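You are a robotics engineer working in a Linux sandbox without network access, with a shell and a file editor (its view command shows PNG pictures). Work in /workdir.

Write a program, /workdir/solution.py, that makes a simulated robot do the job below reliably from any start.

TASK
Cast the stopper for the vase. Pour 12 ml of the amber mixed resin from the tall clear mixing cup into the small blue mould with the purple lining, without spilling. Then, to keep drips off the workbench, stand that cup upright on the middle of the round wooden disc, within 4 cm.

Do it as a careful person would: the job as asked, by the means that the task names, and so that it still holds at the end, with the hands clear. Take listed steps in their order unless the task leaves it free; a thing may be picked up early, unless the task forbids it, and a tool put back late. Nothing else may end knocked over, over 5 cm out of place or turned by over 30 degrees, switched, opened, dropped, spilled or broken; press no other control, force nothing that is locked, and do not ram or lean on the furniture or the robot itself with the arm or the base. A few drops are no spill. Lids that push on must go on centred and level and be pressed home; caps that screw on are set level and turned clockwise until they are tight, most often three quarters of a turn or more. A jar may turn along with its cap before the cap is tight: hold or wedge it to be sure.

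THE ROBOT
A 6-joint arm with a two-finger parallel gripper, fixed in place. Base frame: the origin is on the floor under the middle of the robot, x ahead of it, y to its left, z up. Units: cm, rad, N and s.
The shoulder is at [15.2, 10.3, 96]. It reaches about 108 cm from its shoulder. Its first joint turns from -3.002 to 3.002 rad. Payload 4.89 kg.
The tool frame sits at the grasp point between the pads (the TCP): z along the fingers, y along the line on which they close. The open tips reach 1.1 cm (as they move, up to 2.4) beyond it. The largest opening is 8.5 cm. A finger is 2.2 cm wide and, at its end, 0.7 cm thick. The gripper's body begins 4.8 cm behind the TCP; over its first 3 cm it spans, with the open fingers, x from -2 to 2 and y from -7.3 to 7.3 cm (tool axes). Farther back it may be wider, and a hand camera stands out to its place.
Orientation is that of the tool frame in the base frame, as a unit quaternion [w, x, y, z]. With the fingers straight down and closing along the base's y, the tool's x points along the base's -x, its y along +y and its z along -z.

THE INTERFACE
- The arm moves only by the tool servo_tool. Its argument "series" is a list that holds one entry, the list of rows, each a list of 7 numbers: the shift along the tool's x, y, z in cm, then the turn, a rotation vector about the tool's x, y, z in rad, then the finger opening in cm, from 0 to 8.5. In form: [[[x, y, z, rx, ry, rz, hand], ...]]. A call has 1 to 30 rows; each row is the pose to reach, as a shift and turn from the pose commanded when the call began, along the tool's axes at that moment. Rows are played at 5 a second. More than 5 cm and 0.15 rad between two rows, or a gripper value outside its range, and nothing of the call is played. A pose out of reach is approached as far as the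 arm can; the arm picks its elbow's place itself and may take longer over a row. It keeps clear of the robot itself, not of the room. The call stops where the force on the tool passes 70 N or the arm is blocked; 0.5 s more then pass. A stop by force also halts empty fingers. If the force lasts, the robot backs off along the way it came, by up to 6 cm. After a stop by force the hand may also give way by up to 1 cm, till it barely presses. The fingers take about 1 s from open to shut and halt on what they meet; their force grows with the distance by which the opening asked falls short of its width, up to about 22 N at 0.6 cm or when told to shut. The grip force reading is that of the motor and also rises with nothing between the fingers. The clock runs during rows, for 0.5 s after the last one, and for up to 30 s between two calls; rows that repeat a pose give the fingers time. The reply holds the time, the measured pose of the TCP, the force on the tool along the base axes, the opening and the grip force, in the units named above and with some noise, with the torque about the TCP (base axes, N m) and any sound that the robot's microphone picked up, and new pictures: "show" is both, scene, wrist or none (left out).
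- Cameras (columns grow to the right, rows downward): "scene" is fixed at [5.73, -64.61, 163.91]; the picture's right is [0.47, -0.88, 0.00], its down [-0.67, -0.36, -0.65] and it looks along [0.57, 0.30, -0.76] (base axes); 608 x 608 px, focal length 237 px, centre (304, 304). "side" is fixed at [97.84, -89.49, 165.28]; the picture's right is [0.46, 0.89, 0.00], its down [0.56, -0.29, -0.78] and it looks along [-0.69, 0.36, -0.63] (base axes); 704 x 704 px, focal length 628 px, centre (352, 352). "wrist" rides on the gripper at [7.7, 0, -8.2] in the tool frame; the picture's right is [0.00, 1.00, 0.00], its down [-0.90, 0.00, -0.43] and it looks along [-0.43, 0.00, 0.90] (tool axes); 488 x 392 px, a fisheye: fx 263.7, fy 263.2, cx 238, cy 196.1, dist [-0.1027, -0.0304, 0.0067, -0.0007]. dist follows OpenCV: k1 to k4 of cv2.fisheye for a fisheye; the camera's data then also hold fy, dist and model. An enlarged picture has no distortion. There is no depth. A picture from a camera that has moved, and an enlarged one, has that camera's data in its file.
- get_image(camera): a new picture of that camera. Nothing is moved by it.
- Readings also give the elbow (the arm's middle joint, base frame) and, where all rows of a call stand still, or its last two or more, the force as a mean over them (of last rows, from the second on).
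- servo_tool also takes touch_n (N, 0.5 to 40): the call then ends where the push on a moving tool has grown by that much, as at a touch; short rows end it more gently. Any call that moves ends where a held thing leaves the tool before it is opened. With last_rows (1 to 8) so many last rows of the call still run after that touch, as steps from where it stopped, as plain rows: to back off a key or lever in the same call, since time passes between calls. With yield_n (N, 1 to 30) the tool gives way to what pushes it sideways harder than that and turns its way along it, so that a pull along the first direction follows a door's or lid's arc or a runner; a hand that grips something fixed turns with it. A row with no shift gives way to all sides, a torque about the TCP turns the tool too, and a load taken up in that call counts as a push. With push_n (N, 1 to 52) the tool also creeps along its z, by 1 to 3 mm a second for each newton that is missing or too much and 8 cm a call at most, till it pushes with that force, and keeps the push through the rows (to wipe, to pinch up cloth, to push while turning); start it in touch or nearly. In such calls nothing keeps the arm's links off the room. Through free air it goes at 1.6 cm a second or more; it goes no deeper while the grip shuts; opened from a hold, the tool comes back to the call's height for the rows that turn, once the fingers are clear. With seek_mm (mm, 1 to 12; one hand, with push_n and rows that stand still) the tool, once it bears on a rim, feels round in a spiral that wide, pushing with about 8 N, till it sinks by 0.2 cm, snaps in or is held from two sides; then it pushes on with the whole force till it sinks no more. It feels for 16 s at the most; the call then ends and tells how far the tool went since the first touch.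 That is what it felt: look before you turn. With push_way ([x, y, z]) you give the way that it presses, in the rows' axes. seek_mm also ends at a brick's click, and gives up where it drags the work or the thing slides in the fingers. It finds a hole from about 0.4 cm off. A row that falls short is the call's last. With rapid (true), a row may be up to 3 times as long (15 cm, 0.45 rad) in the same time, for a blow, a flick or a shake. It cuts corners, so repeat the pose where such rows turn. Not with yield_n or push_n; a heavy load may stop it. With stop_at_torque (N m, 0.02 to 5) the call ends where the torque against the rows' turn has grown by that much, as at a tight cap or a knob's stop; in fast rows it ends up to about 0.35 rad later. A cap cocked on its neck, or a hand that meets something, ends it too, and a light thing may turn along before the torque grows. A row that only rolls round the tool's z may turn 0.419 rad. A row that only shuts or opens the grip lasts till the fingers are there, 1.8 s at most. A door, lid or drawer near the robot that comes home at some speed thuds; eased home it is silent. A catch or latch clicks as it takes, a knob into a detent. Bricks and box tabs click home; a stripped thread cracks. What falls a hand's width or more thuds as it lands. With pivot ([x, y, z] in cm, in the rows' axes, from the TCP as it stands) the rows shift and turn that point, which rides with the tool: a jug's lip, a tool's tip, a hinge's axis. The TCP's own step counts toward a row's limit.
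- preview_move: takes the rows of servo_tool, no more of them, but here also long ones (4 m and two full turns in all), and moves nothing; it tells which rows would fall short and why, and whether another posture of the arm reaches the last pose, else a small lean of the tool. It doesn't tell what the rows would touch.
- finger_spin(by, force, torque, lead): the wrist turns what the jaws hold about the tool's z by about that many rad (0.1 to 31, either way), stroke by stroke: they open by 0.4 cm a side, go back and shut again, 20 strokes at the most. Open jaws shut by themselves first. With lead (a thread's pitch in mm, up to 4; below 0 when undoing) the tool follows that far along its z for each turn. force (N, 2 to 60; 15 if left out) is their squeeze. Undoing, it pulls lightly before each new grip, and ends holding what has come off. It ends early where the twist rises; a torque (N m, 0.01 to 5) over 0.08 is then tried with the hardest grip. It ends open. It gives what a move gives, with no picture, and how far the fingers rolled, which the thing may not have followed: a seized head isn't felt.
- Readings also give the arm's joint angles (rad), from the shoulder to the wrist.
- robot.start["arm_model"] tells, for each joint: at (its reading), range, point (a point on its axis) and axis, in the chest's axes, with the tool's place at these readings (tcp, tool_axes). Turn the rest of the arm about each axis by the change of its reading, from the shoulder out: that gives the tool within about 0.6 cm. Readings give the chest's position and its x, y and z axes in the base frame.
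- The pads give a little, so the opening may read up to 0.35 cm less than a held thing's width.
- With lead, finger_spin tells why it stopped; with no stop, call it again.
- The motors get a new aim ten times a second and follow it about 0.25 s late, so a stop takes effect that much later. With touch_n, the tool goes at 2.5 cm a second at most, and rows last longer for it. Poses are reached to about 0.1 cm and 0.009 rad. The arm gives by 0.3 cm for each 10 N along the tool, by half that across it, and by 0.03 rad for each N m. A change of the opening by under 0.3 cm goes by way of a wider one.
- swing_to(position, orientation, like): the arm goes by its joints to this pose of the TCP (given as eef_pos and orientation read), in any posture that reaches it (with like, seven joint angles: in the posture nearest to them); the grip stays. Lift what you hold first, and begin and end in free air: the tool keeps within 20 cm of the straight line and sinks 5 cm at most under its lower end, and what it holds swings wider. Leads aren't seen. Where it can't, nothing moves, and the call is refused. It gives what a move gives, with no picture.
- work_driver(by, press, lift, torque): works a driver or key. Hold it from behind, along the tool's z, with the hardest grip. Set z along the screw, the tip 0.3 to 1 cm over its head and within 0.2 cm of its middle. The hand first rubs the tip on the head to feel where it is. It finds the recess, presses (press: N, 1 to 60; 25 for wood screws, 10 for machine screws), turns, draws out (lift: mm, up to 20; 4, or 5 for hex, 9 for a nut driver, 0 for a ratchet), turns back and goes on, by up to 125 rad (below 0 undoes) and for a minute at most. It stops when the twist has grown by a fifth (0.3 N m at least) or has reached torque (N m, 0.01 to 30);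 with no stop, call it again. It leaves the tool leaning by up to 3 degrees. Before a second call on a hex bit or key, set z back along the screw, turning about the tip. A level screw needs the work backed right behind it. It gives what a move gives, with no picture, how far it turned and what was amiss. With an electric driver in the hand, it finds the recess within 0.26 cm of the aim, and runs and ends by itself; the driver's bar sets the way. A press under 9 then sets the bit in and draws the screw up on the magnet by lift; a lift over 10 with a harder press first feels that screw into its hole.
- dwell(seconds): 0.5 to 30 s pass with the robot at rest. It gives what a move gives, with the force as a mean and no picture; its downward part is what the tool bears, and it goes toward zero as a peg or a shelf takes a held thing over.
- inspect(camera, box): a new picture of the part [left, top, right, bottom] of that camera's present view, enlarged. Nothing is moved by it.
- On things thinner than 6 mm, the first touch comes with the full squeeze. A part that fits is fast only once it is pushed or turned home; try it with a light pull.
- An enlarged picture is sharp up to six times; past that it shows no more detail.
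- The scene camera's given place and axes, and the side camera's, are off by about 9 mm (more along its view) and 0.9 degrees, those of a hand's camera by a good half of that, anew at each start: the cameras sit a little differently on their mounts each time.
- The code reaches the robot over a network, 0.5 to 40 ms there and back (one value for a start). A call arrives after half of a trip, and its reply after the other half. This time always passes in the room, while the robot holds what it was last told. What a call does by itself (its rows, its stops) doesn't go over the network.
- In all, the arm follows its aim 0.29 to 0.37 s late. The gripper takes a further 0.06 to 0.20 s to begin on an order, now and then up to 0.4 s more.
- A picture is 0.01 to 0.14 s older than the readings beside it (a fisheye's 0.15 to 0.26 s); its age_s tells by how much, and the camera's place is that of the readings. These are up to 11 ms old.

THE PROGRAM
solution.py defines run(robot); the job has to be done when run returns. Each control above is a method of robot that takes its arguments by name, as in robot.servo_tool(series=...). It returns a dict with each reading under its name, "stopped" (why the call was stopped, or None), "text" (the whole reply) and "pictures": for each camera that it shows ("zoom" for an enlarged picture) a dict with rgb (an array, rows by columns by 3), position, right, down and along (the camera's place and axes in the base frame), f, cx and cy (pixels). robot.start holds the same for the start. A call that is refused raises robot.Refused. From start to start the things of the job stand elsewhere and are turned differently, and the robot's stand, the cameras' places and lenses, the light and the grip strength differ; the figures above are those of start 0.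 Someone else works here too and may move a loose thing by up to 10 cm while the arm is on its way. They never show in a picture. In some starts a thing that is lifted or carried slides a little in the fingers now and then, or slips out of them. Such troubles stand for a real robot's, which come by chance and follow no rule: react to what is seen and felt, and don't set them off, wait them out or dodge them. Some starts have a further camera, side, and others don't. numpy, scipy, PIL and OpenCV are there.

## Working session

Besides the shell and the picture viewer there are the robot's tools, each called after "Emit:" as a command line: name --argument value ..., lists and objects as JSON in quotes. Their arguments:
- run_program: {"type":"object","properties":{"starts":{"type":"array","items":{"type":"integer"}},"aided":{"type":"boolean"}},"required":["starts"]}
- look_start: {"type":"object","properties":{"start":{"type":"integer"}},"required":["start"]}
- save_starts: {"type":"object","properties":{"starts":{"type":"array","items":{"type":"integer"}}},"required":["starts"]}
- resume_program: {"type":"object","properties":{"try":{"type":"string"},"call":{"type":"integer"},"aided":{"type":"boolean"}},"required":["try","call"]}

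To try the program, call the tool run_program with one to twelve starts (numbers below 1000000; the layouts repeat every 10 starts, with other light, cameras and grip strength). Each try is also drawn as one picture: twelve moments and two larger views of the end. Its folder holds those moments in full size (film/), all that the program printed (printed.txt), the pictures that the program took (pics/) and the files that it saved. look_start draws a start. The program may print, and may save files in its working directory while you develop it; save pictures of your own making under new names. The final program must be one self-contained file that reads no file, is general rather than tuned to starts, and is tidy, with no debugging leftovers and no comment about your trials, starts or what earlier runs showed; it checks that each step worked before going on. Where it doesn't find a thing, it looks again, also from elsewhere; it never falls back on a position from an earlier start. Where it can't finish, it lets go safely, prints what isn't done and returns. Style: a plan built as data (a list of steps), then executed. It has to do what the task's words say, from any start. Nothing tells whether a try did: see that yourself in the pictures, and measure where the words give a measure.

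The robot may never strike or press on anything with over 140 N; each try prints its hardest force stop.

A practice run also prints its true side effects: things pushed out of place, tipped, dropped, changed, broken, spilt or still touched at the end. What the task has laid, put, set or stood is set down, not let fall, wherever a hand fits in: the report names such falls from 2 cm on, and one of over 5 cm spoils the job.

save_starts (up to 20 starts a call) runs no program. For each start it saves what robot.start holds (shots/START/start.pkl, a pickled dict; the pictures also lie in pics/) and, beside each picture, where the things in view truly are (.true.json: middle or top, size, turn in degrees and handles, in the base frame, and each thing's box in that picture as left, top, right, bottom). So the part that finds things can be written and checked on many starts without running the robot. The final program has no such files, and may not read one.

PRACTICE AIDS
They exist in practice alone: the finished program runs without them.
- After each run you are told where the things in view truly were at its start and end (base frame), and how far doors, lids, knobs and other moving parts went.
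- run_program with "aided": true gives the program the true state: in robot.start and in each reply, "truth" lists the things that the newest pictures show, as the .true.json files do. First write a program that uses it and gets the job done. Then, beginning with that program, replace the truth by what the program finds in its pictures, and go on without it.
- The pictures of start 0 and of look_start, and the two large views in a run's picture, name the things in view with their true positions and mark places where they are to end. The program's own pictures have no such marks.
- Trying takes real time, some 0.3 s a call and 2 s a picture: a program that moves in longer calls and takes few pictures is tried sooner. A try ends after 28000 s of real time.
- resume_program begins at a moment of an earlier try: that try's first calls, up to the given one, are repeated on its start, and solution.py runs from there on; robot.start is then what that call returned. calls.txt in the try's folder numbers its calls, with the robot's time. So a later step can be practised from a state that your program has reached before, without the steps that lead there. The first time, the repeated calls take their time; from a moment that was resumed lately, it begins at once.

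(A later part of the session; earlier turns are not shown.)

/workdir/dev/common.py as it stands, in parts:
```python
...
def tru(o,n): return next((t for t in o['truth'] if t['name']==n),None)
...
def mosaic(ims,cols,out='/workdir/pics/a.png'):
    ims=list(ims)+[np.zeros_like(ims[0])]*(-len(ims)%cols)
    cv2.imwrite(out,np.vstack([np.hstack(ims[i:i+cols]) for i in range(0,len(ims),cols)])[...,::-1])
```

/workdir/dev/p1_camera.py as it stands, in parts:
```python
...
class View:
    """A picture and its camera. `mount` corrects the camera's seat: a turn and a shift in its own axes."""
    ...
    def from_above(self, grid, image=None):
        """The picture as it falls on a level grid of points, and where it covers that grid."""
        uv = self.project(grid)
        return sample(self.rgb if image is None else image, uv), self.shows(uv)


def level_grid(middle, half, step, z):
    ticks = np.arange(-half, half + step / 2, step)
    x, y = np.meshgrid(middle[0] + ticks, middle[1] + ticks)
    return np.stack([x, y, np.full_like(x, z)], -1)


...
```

```bash
cd /workdir && ls . dev runs && cat dev/p0_head.py dev/p1_camera.py
```

```text
.:
dev
pics
runs
shots
solution.py
start0

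dev:
__pycache__
cal5.pkl
common.py
lib0.py
p0_head.py
p1_camera.py
p2_cup.py
sheet.py
t_cal.py
t_cal2.py
t_cal3.py
t_cup.py
t_fing.py

runs:
002_start0
003_start0
004_start0
005_start20
005_start21
005_start22
005_start23
005_start24
005_start25
006_start0
006_start22
006_start25
006_start27
import itertools
from dataclasses import dataclass, replace

import cv2
import numpy as np
from scipy import ndimage
from scipy.optimize import brentq, least_squares
from scipy.spatial.transform import Rotation

UP = np.array([0.0, 0.0, 1.0])
BENCH_HEIGHT = 90.0
WIDEST_RAY = 1.3
RIM_RADIUS = 3.65
RIM_HEIGHT = 9.42
MOUTH_RADIUS = 3.58
CUP_TAPER = 0.095
CUP_DEPTH = 9.25
OVAL_SHARE = 0.0
RIM_SAMPLES = 120
DEBUG = {}


# ---------------------------------------------------------------- pictures

def unit(v):
    return v / np.linalg.norm(v, axis=-1, keepdims=True)


def level(angle):
    """Level unit vector(s) at this angle from the base's x."""
    return np.stack([np.cos(angle), np.sin(angle), np.zeros_like(angle, dtype=float)], -1)


def turn(rotvec):
    return Rotation.from_rotvec(rotvec).as_matrix()


def around(count):
    return np.arange(count) * 2 * np.pi / count


def sample(image, uv):
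    uv = np.asarray(uv, np.float32)
    return cv2.remap(image, uv[..., 0], uv[..., 1], cv2.INTER_LINEAR, borderMode=cv2.BORDER_REPLICATE)


def vertex(left, middle, right):
    """Where a parabola through three equally spaced values peaks, from the middle one."""
    return np.clip(0.5 * (left - right) / np.minimum(left - 2 * middle + right, -1e-9), -0.5, 0.5)


def row_peaks(scores, offsets):
    """The offset and the height of each row's best score."""
    rows = np.arange(len(scores))
    best = np.clip(scores.argmax(1), 1, len(offsets) - 2)
    shift = vertex(scores[rows, best - 1], scores[rows, best], scores[rows, best + 1])
    return offsets[best] + shift * (offsets[1] - offsets[0]), scores[rows, best]


class View:
    """A picture and its camera. `mount` corrects the camera's seat: a turn and a shift in its own axes."""

    def __init__(self, picture, mount=np.zeros(6)):
        self.picture = picture
        self.rgb = np.asarray(picture["rgb"], np.float32)
        axes = np.column_stack([picture["right"], picture["down"], picture["along"]])
        axes = Rotation.from_matrix(axes).as_matrix()
        self.axes = axes @ turn(mount[:3])
        self.eye = np.asarray(picture["position"], float) + axes @ mount[3:]
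        self.focal = np.array([picture["f"], picture.get("fy", picture["f"])])
        self.fisheye = picture.get("model") == "fisheye"
        self.centre = np.array([picture["cx"], picture["cy"]]) + (0.5 if self.fisheye else -0.5)
        self.dist = np.append(picture.get("dist", []), np.zeros(5))

    def bend(self, angle):
        """Distance from the picture's centre, in focal lengths, of a ray at this angle to the axis."""
        k = self.dist
        if self.fisheye:
            s = angle * angle
            return angle * (1 + s * (k[0] + s * (k[1] + s * (k[2] + s * k[3]))))
        slope = np.tan(np.minimum(angle, 1.5))
        s = np.minimum(slope * slope, 4.0)
        return slope * (1 + s * (k[0] + s * (k[1] + s * k[4])))

    def project(self, points):
        local = (points - self.eye) @ self.axes
        off_axis = np.hypot(local[..., 0], local[..., 1]) + 1e-9
        angle = np.arctan2(off_axis, local[..., 2])
        radius = np.where(angle < WIDEST_RAY, self.bend(angle), 20.0)
        return self.centre + self.focal * local[..., :2] * (radius / off_axis)[..., None]

    def rays(self, uv):
        flat = (np.asarray(uv, float) - self.centre) / self.focal
        radius = np.linalg.norm(flat, axis=-1, keepdims=True) + 1e-9
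        angles = np.linspace(0, WIDEST_RAY, 600)
        angle = np.interp(radius, self.bend(angles), angles)
        return np.concatenate([flat / radius * np.sin(angle), np.cos(angle)], -1) @ self.axes.T

    def on_level(self, uv, z):
        ray = self.rays(uv)
        return self.eye + ray * ((z - self.eye[2]) / np.minimum(ray[..., 2:], -1e-3))

    def shows(self, uv):
        """Whether these pixels show the room: inside the picture and not on the gripper."""
        u, v = uv[..., 0], uv[..., 1]
        inside = (u > 1) & (v > 1) & (u < self.rgb.shape[1] - 2) & (v < self.rgb.shape[0] - 2)
        if not self.fisheye:
            return inside
        x, y = np.abs(u - self.centre[0]) / self.focal[0], (v - self.centre[1]) / self.focal[1]
        gripper = (y > 0.58) | ((y > 0.14) & (x > 0.24) & (x < 0.52)) | ((y > 0.32) & (x > 0.24))
        return inside & (np.hypot(x, y) < 0.88) & ~gripper

    def from_above(self, grid, image=None):
        """The picture as it falls on a level grid of points, and where it covers that grid."""
        uv = self.project(grid)
        return sample(self.rgb if image is None else image, uv), self.shows(uv)


def level_grid(middle, half, step, z):
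    ticks = np.arange(-half, half + step / 2, step)
    x, y = np.meshgrid(middle[0] + ticks, middle[1] + ticks)
    return np.stack([x, y, np.full_like(x, z)], -1)


def wooden(rgb):
    """Pixels with the brown of the bench or of other wood."""
    red, green, blue = np.moveaxis(cv2.GaussianBlur(rgb, (0, 0), 0.8), -1, 0)
    return (red > 55) & (green > 0.6 * red) & (green < 0.97 * red) & (blue > 0.18 * red) & (blue < 0.86 * red)


def bench_matches(first, second, bench_z, search):
    """Pixels of two views that show the same specks on the bench."""
    step, patch = 0.12, 11
    reach = patch + int(search / step)
    grid = level_grid((first.eye + second.eye) / 2, 36, step, bench_z)
    tops, shared = [], True
    for view in (first, second):
        top, seen = view.from_above(grid, np.log(view.rgb.mean(2) + 20))
        tops.append(cv2.GaussianBlur(top, (0, 0), 1.0) - cv2.GaussianBlur(top, (0, 0), 6.0))
        bare = view.from_above(grid, wooden(view.rgb).astype(np.float32))[0] > 0.5
        bare = ndimage.binary_closing(bare, iterations=4)
        shared = shared & seen & bare & (unit(grid - view.eye)[..., 2] < -0.5)
    shared = cv2.erode(shared.astype(np.uint8), np.ones((2 * patch + 1,) * 2, np.uint8))
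    shared[:reach] = shared[-reach:] = shared[:, :reach] = shared[:, -reach:] = 0
    specks = cv2.goodFeaturesToTrack(np.clip(tops[0], -0.12, 0.12), 350, 0.01, 12, mask=shared, blockSize=7)
    here, there = [], []
    for u, v in [] if specks is None else specks[:, 0].astype(int):
        fit = cv2.matchTemplate(tops[1][v - reach:v + reach + 1, u - reach:u + reach + 1],
                                tops[0][v - patch:v + patch + 1, u - patch:u + patch + 1], cv2.TM_CCOEFF_NORMED)
        row, col = np.unravel_index(fit.argmax(), fit.shape)
        if fit[row, col] > 0.7 and 0 < row < len(fit) - 1 and 0 < col < len(fit) - 1:
            shift = np.array([col + vertex(*fit[row, col - 1:col + 2]), row + vertex(*fit[row - 1:row + 2, col])])
            here.append(grid[v, u])
            there.append(grid[v, u] + np.append((shift - reach + patch) * step, 0))
    return first.project(np.reshape(here, (-1, 3))), second.project(np.reshape(there, (-1, 3)))


def calibrate(pictures):
    """The hand camera's seat and the bench's height that make its pictures agree, and how many specks agree."""
    state = np.zeros(7)
    spread = np.array([0.01, 0.01, 0.01, 0.5, 0.5, 0.5, 0.3])
    for search, scales in ((3.0, (8.0, 2.0, 0.7)), (0.6, (0.7, 0.35))):
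        views = [View(picture, state[:6]) for picture in pictures]
        pairs = [(i, j, *bench_matches(views[i], views[j], BENCH_HEIGHT + state[6], search))
                 for i, j in itertools.combinations(range(len(views)), 2)]

        def misses(guess):
            seated = [View(picture, guess[:6]) for picture in pictures]
            return np.concatenate([seated[i].project(seated[j].on_level(b, BENCH_HEIGHT + guess[6])) - a
                                   for i, j, a, b in pairs])

        for scale in scales:
            state = least_squares(lambda guess: np.append(misses(guess) / scale, guess / spread / 2), state,
                                  loss="cauchy", x_scale=spread, max_nfev=15).x
    return state[:6], BENCH_HEIGHT + state[6], int((np.linalg.norm(misses(state), axis=1) < 0.7).sum())
```

```bash
cd /workdir && cat dev/p2_cup.py dev/common.py dev/lib0.py solution.py
```

```text
# ---------------------------------------------------------------- the cup and its resin

@dataclass
class Cup:
    """The cup: the centre of its rim, its axes (z out of the mouth, y across the grip) and the resin's height."""
    rim: np.ndarray
    axes: np.ndarray
    surface: float = 0.0
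    oval: float = 0.0

    @property
    def tilt(self):
        return float(np.arccos(np.clip(self.axes[2, 2], -1, 1)))

    @property
    def lip(self):
        """The lowest point of a tilted cup's rim."""
        axis = self.axes[:, 2]
        return self.rim + RIM_RADIUS * unit(axis * axis[2] - UP)

    @property
    def foot(self):
        return self.rim - self.axes[:, 2] * RIM_HEIGHT

    def stretch(self, angle, depth=0.0):
        """The factor by which the grip's squeeze changes the radius."""
        return 1 + self.oval * np.cos(2 * angle) * (1 - depth / CUP_DEPTH)

    def rim_points(self, angle, wider=0.0):
        radius = RIM_RADIUS * self.stretch(angle) + wider
        return self.rim + (level(angle) * radius[..., None]) @ self.axes.T

    def off_rim(self, view, uv):
        """How far outside the rim these pixels lie, in its plane."""
        eye, rays = (view.eye - self.rim) @ self.axes, view.rays(uv) @ self.axes
        x, y, _ = (eye - rays * (eye[2] / rays[:, 2:])).T
        return np.hypot(x, y) - RIM_RADIUS * self.stretch(np.arctan2(y, x))

    def off_shore(self, view, uv):
        """How far beyond the cup's wall or floor these pixels lie, on the resin's surface."""
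        x, y, z = ((view.on_level(uv, self.surface) - self.rim) @ self.axes).T
        wall = (MOUTH_RADIUS + CUP_TAPER * z) * (1 + OVAL_SHARE * (self.stretch(np.arctan2(y, x), -z) - 1))
        return np.maximum(np.hypot(x, y) - wall, -z - CUP_DEPTH)

    def volume(self, surface=None):
        """The ml that lie under a level surface at this height."""
        surface = self.surface if surface is None else surface
        slices = 600
        depth = (np.arange(slices) + 0.5) * CUP_DEPTH / slices
        radius = MOUTH_RADIUS - CUP_TAPER * depth
        above_axis = surface - self.rim[2] + depth * np.cos(self.tilt)
        chord = np.clip(above_axis / max(np.sin(self.tilt), 0.01) / radius, -1, 1)
        area = radius ** 2 * (np.arccos(-chord) + chord * np.sqrt(1 - chord ** 2))
        return float(area.mean() * CUP_DEPTH)

    def holding(self, ml):
        return replace(self, surface=brentq(lambda z: self.volume(z) - ml, self.rim[2] - 15, self.rim[2] + 15))


def amber(rgb):
    """Pixels with the deep amber of resin that is seen through the cup's mouth."""
    red, green, blue = np.moveaxis(cv2.GaussianBlur(rgb, (0, 0), 0.8), -1, 0)
    return (red > 50) & (blue < 0.2 * red) & (green > 0.46 * red) & (green < 0.78 * red)


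def from_grey(view):
    """How far each pixel's colour lies from the pale grey of the cup's rim."""
    grey = 1.15 * np.median(view.rgb[wooden(view.rgb)].mean(1))
    off = cv2.GaussianBlur(view.rgb, (0, 0), 0.6) - grey
    return np.linalg.norm(off - 0.5 * off.mean(2, keepdims=True), axis=2).astype(np.float32)


def rim_line(inner, middle, outer):
    """How much a spot stands out from both sides as a thin grey line."""
    return 0.7 * np.minimum(inner, outer) + 0.3 * np.maximum(inner, outer) - middle


def seek_rim(view, colour, cup, reach):
    """The cup, moved to where a thin grey ring shows best within `reach` cm."""
    step, angles = 0.06, around(72)
    count = int(reach / step)
    ticks = np.arange(-count - 80, count + 81) * step
    plane = cup.rim + ticks[None, :, None] * cup.axes[:, 0] + ticks[:, None, None] * cup.axes[:, 1]
    flat = sample(colour, view.project(plane))

    def shifted(radius, angle):
        u, v = np.rint(80 + radius * level(angle)[:2] / step).astype(int)
        return flat[v:v + 2 * count + 1, u:u + 2 * count + 1]

    sizes = np.arange(0.86, 1.16, 0.02)
    scores = np.array([sum(np.clip(rim_line(*(shifted(size * RIM_RADIUS * cup.stretch(angle) + side, angle)
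                                              for side in (-0.26, 0, 0.26))), -6, 12) for angle in angles)
                       for size in sizes])
    size, row, col = np.unravel_index(scores.argmax(), scores.shape)
    return replace(cup, rim=view.eye + (plane[80 + row, 80 + col] - view.eye) / sizes[size])


def rim_pixels(view, colour, cup, reach):
    """Pixels on the rim's line near where this cup has it."""
    angles, offsets = around(RIM_SAMPLES), np.arange(-reach, reach + 0.01, 0.02)
    scores = rim_line(*(sample(colour, view.project(cup.rim_points(angles[:, None], offsets + side)))
                        for side in (-0.24, 0, 0.24)))
    offset, score = row_peaks(ndimage.gaussian_filter1d(scores, 2.0, axis=1), offsets)
    good = (score > 3) & (np.abs(offset) < reach - 0.03)
    return view.project(cup.rim_points(angles[good], offset[good]))


def shore_pixels(view, cup):
    """Pixels on the outline of the resin inside the rim, and the outward direction at each."""
    mouth = np.zeros(view.rgb.shape[:2], np.uint8)
    cv2.fillPoly(mouth, [np.rint(view.project(cup.rim_points(around(60)))).astype(np.int32)], 1)
    pool = cv2.morphologyEx(mouth & amber(view.rgb), cv2.MORPH_OPEN, np.ones((3, 3), np.uint8))
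    outlines = cv2.findContours(pool, cv2.RETR_EXTERNAL, cv2.CHAIN_APPROX_NONE)[0]
    outline = max(outlines, key=cv2.contourArea, default=np.zeros((0, 1, 2)))[:, 0].astype(float)
    if len(outline) < 30:
        return np.zeros((0, 2)), np.zeros((0, 2))
    outline = ndimage.gaussian_filter1d(outline, 3.0, axis=0, mode="wrap")
    along = unit(np.roll(outline, -1, 0) - np.roll(outline, 1, 0) + 1e-9)
    outline, outward = outline[::2], (along[:, ::-1] * [-1, 1])[::2]
    offsets = np.arange(-4, 5.01, 0.25)
    depth = sample(view.rgb[..., 0] - 2 * view.rgb[..., 2], outline[:, None] + outward[:, None] * offsets[:, None])
    offset, fall = row_peaks(-ndimage.gaussian_filter1d(depth, 3.0, axis=1, order=1), offsets)
    shore = outline + outward * offset[:, None]
    good = (fall > 2) & (cup.off_rim(view, shore) < -0.3)
    return shore[good], outward[good]


def cup_misses(view, cup, rim, shore, outward):
    """By how many pixels the rim's and the shore's pixels miss this cup."""
    beyond = cup.off_shore(view, shore)
    per_pixel = np.maximum(np.abs(cup.off_shore(view, shore + outward) - beyond), 0.01)
    return cup.off_rim(view, rim) * view.focal[0] / np.linalg.norm(cup.rim - view.eye), beyond / per_pixel


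def fit_cup(view, guess, reach, standing_on=None):
    """The cup with resin in it that a view shows near the guess, or None.

    With `standing_on`, the height of what bears it, the cup is taken to be upright there.
    """
    colour = from_grey(view)
    first = seek_rim(view, colour, guess, reach)
    spread = np.array([1.0, 1.0, 1.0, 0.1, 0.1, 1.0, 0.02])
    if standing_on is not None:
        first = replace(first, rim=view.on_level(view.project(first.rim), standing_on + RIM_HEIGHT))
        spread = np.array([1.0, 1.0, 0.03, 0.001, 0.001, 1.0, 0.0002])
    first = first.holding(max(guess.volume(), 5.0))

    def moved(change):
        return Cup(first.rim + change[:3], first.axes @ turn([change[3], change[4], 0]),
                   first.surface + change[5], first.oval + change[6])

    change = np.zeros(7)
    for band, scales in ((0.3, (8.0, 1.5)), (0.16, (0.6,))):
        rim = rim_pixels(view, colour, moved(change), band)
        shore, outward = shore_pixels(view, moved(change))
        if len(rim) < 0.3 * RIM_SAMPLES or len(shore) < 15:
            return None
        for scale in scales:
            change = least_squares(
                lambda c: np.append(np.concatenate(cup_misses(view, moved(c), rim, shore, outward)) / scale, c / spread),
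                change, loss="soft_l1" if scale > 1 else "cauchy", x_scale=spread, max_nfev=25).x
    cup = moved(change)
    on_rim, on_shore = (np.abs(miss) < 1.6 for miss in cup_misses(view, cup, rim, shore, outward))
    DEBUG.update(rim=rim, shore=shore, outward=outward, q=(on_rim.sum() / RIM_SAMPLES, on_shore.mean()), cup=cup)
    return cup if on_rim.sum() > 0.4 * RIM_SAMPLES and on_shore.mean() > 0.5 else None


import pickle,time,sys,glob,json,os
for _f in sorted(glob.glob('/workdir/dev/p[0-9]_*.py')): exec(compile(open(_f).read(),_f,'exec'))
np.set_printoptions(precision=2,suppress=True,linewidth=170)
def loadpic(f):
    p={k:(np.array(v) if isinstance(v,list) else v) for k,v in json.load(open(f[:-4]+'.json')).items()}
    p['rgb']=cv2.imread(f)[...,::-1].copy(); return p
def q2R(q): return Rotation.from_quat(list(q[1:])+list(q[:1])).as_matrix()
def tru(o,n): return next((t for t in o['truth'] if t['name']==n),None)
def draw_cup(v,cup,D,size=380):
    uv=v.project(cup.rim_points(around(200))); lo=uv.min(0)-12; k=size/((uv.max(0)+12-lo).max())
    im=cv2.warpAffine(v.picture['rgb'],np.array([[k,0,-k*lo[0]],[0,k,-k*lo[1]]]),(size,size),flags=cv2.INTER_CUBIC)
    g=np.stack(np.meshgrid(np.arange(size),np.arange(size)),-1).reshape(-1,2)/k+lo
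    m=(cup.off_shore(v,g)<0).reshape(size,size).astype(np.uint8)
    cv2.drawContours(im,cv2.findContours(m,0,1)[0],-1,(0,0,255),1)
    for p in uv: cv2.circle(im,tuple(np.rint((p-lo)*k).astype(int)),0,(255,0,0))
    for p in np.vstack([D['rim'],D['shore']]): cv2.circle(im,tuple(np.rint((p-lo)*k).astype(int)),1,(0,255,0),-1)
    return im
def mosaic(ims,cols,out='/workdir/pics/a.png'):
    ims=list(ims)+[np.zeros_like(ims[0])]*(-len(ims)%cols)
    cv2.imwrite(out,np.vstack([np.hstack(ims[i:i+cols]) for i in range(0,len(ims),cols)])[...,::-1])
import numpy as np, os, json, pickle
from scipy.spatial.transform import Rotation as Rot
UP=np.array([0,0,1.])
def quat2R(q): return Rot.from_quat([q[1],q[2],q[3],q[0]]).as_matrix()
def R2quat(R):
    q=Rot.from_matrix(R).as_quat(); return [float(v) for v in (q[3],q[0],q[1],q[2])]
def project(p,X):
    d=np.asarray(X,float)-p['position']; x,y,z=d@p['right'],d@p['down'],d@p['along']
    if p.get('model')=='fisheye':
        r=np.hypot(x,y); th=np.arctan2(r,z); k=p['dist']
        td=th*(1+k[0]*th**2+k[1]*th**4+k[2]*th**6+k[3]*th**8)
        return np.stack([p['cx']+p['f']*td*x/r,p['cy']+p['fy']*td*y/r],-1)
    return np.stack([p['cx']+p['f']*x/z,p['cy']+p['f']*y/z],-1)
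def zoom(robot,name,p,X,rad):
    u=project(p,X); r=p['f']*rad/np.linalg.norm(np.array(X)-p['position'])
    return robot.inspect(camera=name,box=[int(u[0]-r),int(u[1]-r),int(u[0]+r),int(u[1]+r)])
def toolR(head,pitch):
    h=np.array([np.cos(head),np.sin(head),0]); z=h*np.cos(pitch)-UP*np.sin(pitch); x=h*np.sin(pitch)+UP*np.cos(pitch)
    return np.column_stack([x,np.cross(z,x),z])
class Arm:
    def __init__(s,robot):
        s.r=robot; s.last=robot.start; s.sync(); s.hand=8.5
    def sync(s):
        s.p=np.array(s.last['eef_pos'],float); s.R=quat2R(s.last['orientation'])
    def path(s,poses,hold=2,**kw):
        poses=list(poses)+[poses[-1]]*hold
        for i in range(0,len(poses),30):
            ch=poses[i:i+30]
            rows=[[*map(float,s.R.T@(p-s.p)),*map(float,Rot.from_matrix(s.R.T@R).as_rotvec()),s.hand] for p,R in ch]
            s.last=s.r.servo_tool(series=[rows],**kw)
            if s.last['stopped']:
                print('STOP',s.last['stopped'][:60]); s.sync(); return s.last
            s.p,s.R=ch[-1]
        return s.last
    def move(s,p,R=None,v=3,w=0.1,piv=np.zeros(3),**kw):
        R=s.R if R is None else R; p=np.array(p,float)
        p0=s.p+s.R@piv
        rv=Rot.from_matrix(R@s.R.T).as_rotvec()
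        n=max(1,int(np.ceil(1.5*max(np.linalg.norm(p-p0)/v,np.linalg.norm(rv)/w))))
        out=[]
        for k in range(1,n+1):
            t=k/n; t=t*t*(3-2*t); Rk=Rot.from_rotvec(rv*t).as_matrix()@s.R
            out.append((p0+(p-p0)*t-Rk@piv,Rk))
        return s.path(out,**kw)
    def swing(s,p,R,like=None):
        kw={} if like is None else {'like':like}
        s.last=s.r.swing_to(position=[float(v) for v in p],orientation=R2quat(R),**kw); s.p=np.array(p,float); s.R=R
        return s.last
def th(o,name,near=None):
    c=[t for t in o.get('truth',[]) if t['name']==name]
    return c[0] if c else None
def brief(o): return {k:o.get(k) for k in ('clock','eef_pos','width','finger_force','mean force','moment','joint angles','stopped','sound')}
def polar_move(A,p,head,pitch,**kw):
    """cylindrical interpolation about the base axis"""
    B=np.array([6.,0,0])
    def par(p,head,pitch):
        b=np.arctan2(p[1],p[0]-6); return np.array([b,np.hypot(p[0]-6,p[1]),p[2],(head-b+0.2)%(2*np.pi)-0.2,pitch])
    y=A.R[:,1]; h0=np.arctan2(y[0],-y[1]); hv=np.array([np.cos(h0),np.sin(h0),0]); p0=np.arctan2(-A.R[2,2],A.R[:,2]@hv)
    a=par(A.p,h0,p0); b=par(p,head,pitch)
    n=int(1.5*max(np.linalg.norm([(a[0]-b[0])*max(a[1],b[1]),a[1]-b[1],a[2]-b[2]])/4,(abs(a[3]+a[0]-b[3]-b[0])+abs(a[4]-b[4]))/0.13))+2
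    out=[]
    for k in range(1,n+1):
        t=k/n; t=t*t*(3-2*t); q=a+(b-a)*t
        out.append((np.array([6+q[1]*np.cos(q[0]),q[1]*np.sin(q[0]),q[2]]),toolR(q[3]+q[0],q[4])))
    return A.path(out,**kw)
import sys; sys.path.insert(0,'/workdir/dev')
from lib0 import *
CAM=np.array([7.7,0,-8.2])
def run(robot):
    s=robot.start; A=Arm(robot); F=open('log.txt','w')
    def rec(tag,o):
        t=th(o,'mixing cup'); rel=None
        if t and 'eef_pos' in o: rel=np.round(quat2R(o['orientation']).T@(np.array(t['centre'])-o['eef_pos']),1).tolist()
        print(tag,o.get('clock'),o.get('width'),o.get('finger_force'),t and t['tilt'],rel,o.get('sound',''),file=F,flush=True)
        return o
    def cen(o,n): return np.array(th(o,n)['centre'])
    def hd(X,psi): return np.arctan2(X[1],X[0]-6)+np.radians(psi)
    o=s
    for al,d,w in ((45,2.3,6.9),(35,2.8,6.7),(45,2.8,6.6),(30,3.2,6.3)):
        print('##',al,d,w,cen(o,'mixing cup'),cen(o,'silicone mould'),cen(o,'round table top'),file=F)
        al=np.radians(al)
        for k in range(2):
            cup=cen(o,'mixing cup'); a0=hd(cup,50); R=toolR(a0,al); g=np.array([cup[0],cup[1],99.5-d])
            o=polar_move(A,g+UP*12,a0,al,show='wrist')
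        o=rec('low',A.move(g,v=2))
        A.hand=w
        o=rec('shut',A.path([(A.p,A.R)],hold=1,show='wrist'))
        o=rec('lift',A.move(g+UP*15,v=2))
        h=np.array([np.cos(a0),np.sin(a0),0]); lip=R.T@(h*3.7+UP*d)
        mould=cen(o,'silicone mould')
        a=hd(mould,50); h=np.array([np.cos(a),np.sin(a),0]); M=np.array([mould[0],mould[1],95.])
        o=rec('near',A.move(M+UP*19.5-h*6,toolR(a,al),v=2,piv=lip))
        o=rec('tilt50',A.move(M+UP*9-h*0.6,toolR(a,al+np.radians(50)),v=2,w=0.08,piv=lip,hold=5,show='wrist'))
        o=rec('back',A.move(M+UP*19.5,toolR(a,al),v=2,w=0.08,piv=lip))
        o=rec('home',A.move(g+UP*15,R,v=2,show='wrist'))
        A.move(g+UP*2,v=2)
        o=rec('down',A.move(g-UP*2,v=0.3,touch_n=2))
        A.hand=8.5; A.path([(A.p,A.R)],hold=1)
        o=rec('clear',A.move(A.p+UP*12,v=2,show='wrist'))
```

```bash
cd /workdir && ls shots/0 shots/0/pics && python3 -c "
import json
d=json.load(open('shots/0/pics/000_scene.true.json'))
print(type(d), d[0] if isinstance(d,list) else list(d.keys()))
" && cat > dev/t_top.py <<'E'
exec(open('/workdir/dev/common.py').read())
ims=[]
for s in map(int,sys.argv[2:]):
    o=pickle.load(open(f'/workdir/shots/{s}/start.pkl','rb'))
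    v=View(o['pictures'][sys.argv[1]])
    g=level_grid([20,-10],110,0.5,91)
    top,seen=v.from_above(g); top=(top*seen[...,None]).astype(np.uint8)
    f=lambda p: tuple(np.rint((np.array(p[:2])-g[0,0,:2])/0.5).astype(int))
    cv2.circle(top,f([6,0]),5,(255,0,0),2); cv2.circle(top,f(o['eef_pos']),5,(0,255,0),2)
    ims.append(top[::-1].copy())
mosaic(ims,3)
E
python3 dev/t_top.py scene 0 1 2 4 7 8
```

```text
shots/0:
pics
start.pkl

shots/0/pics:
000_scene.json
000_scene.png
000_scene.true.json
000_side.json
000_side.png
000_side.true.json
000_wrist.json
000_wrist.png
000_wrist.true.json
<class 'dict'> ['time_s', 'things']
```

View /workdir/pics/a.png

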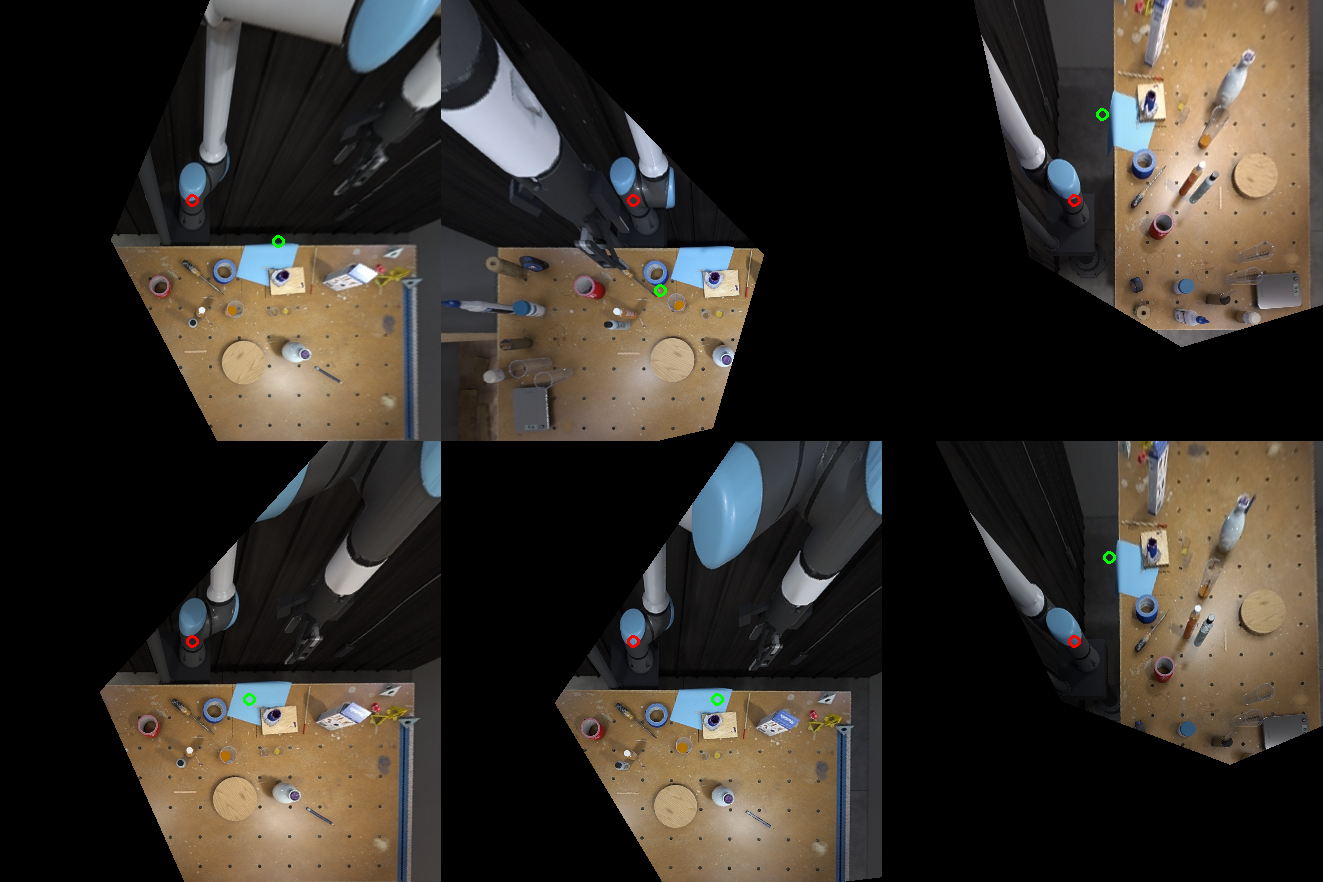

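```bash
cd /workdir && cat > dev/t_m0.py <<'E'
exec(open('/workdir/dev/common.py').read())
cal=pickle.load(open('/workdir/dev/cal5.pkl','rb'))
print(cal)
ims=[]
for s in (20,21,22,23,25):
    L=dict(pickle.load(open(f'/workdir/runs/005_start{s}/log.pkl','rb')))
    m=np.array(tru(L['start'],'silicone mould')['centre'])
    for tag,cam in (('start','scene'),('start','side'),('survey','wrist'),('mould','wrist'),('tilt35','wrist'),('tilt55','wrist'),('tilt62','wrist')):
        v=View(L[tag]['pictures'][cam],cal[s][0] if cam=='wrist' else np.zeros(6))
        g=level_grid(m,4.75,0.05,95)
        ims.append(v.from_above(g)[0].astype(np.uint8)[::-1])
mosaic(ims,7)
E
python3 dev/t_m0.py
```

```text
{20: (array([-0.01,  0.01, -0.01,  0.13,  0.07, -0.5 ]), np.float64(89.94031141076235), 516), 21: (array([-0.  , -0.  ,  0.  , -0.3 , -0.28, -0.36]), np.float64(89.81996394797348), 403), 22: (array([-0.  ,  0.01,  0.01,  0.33,  0.27, -0.13]), np.float64(89.944790550499), 666), 23: (array([-0.  ,  0.  ,  0.  ,  0.19, -0.22,  0.15]), np.float64(89.86323760086314), 600), 25: (array([-0.  ,  0.  ,  0.  ,  0.27,  0.1 ,  0.23]), np.float64(89.77826504786502), 653)}
```

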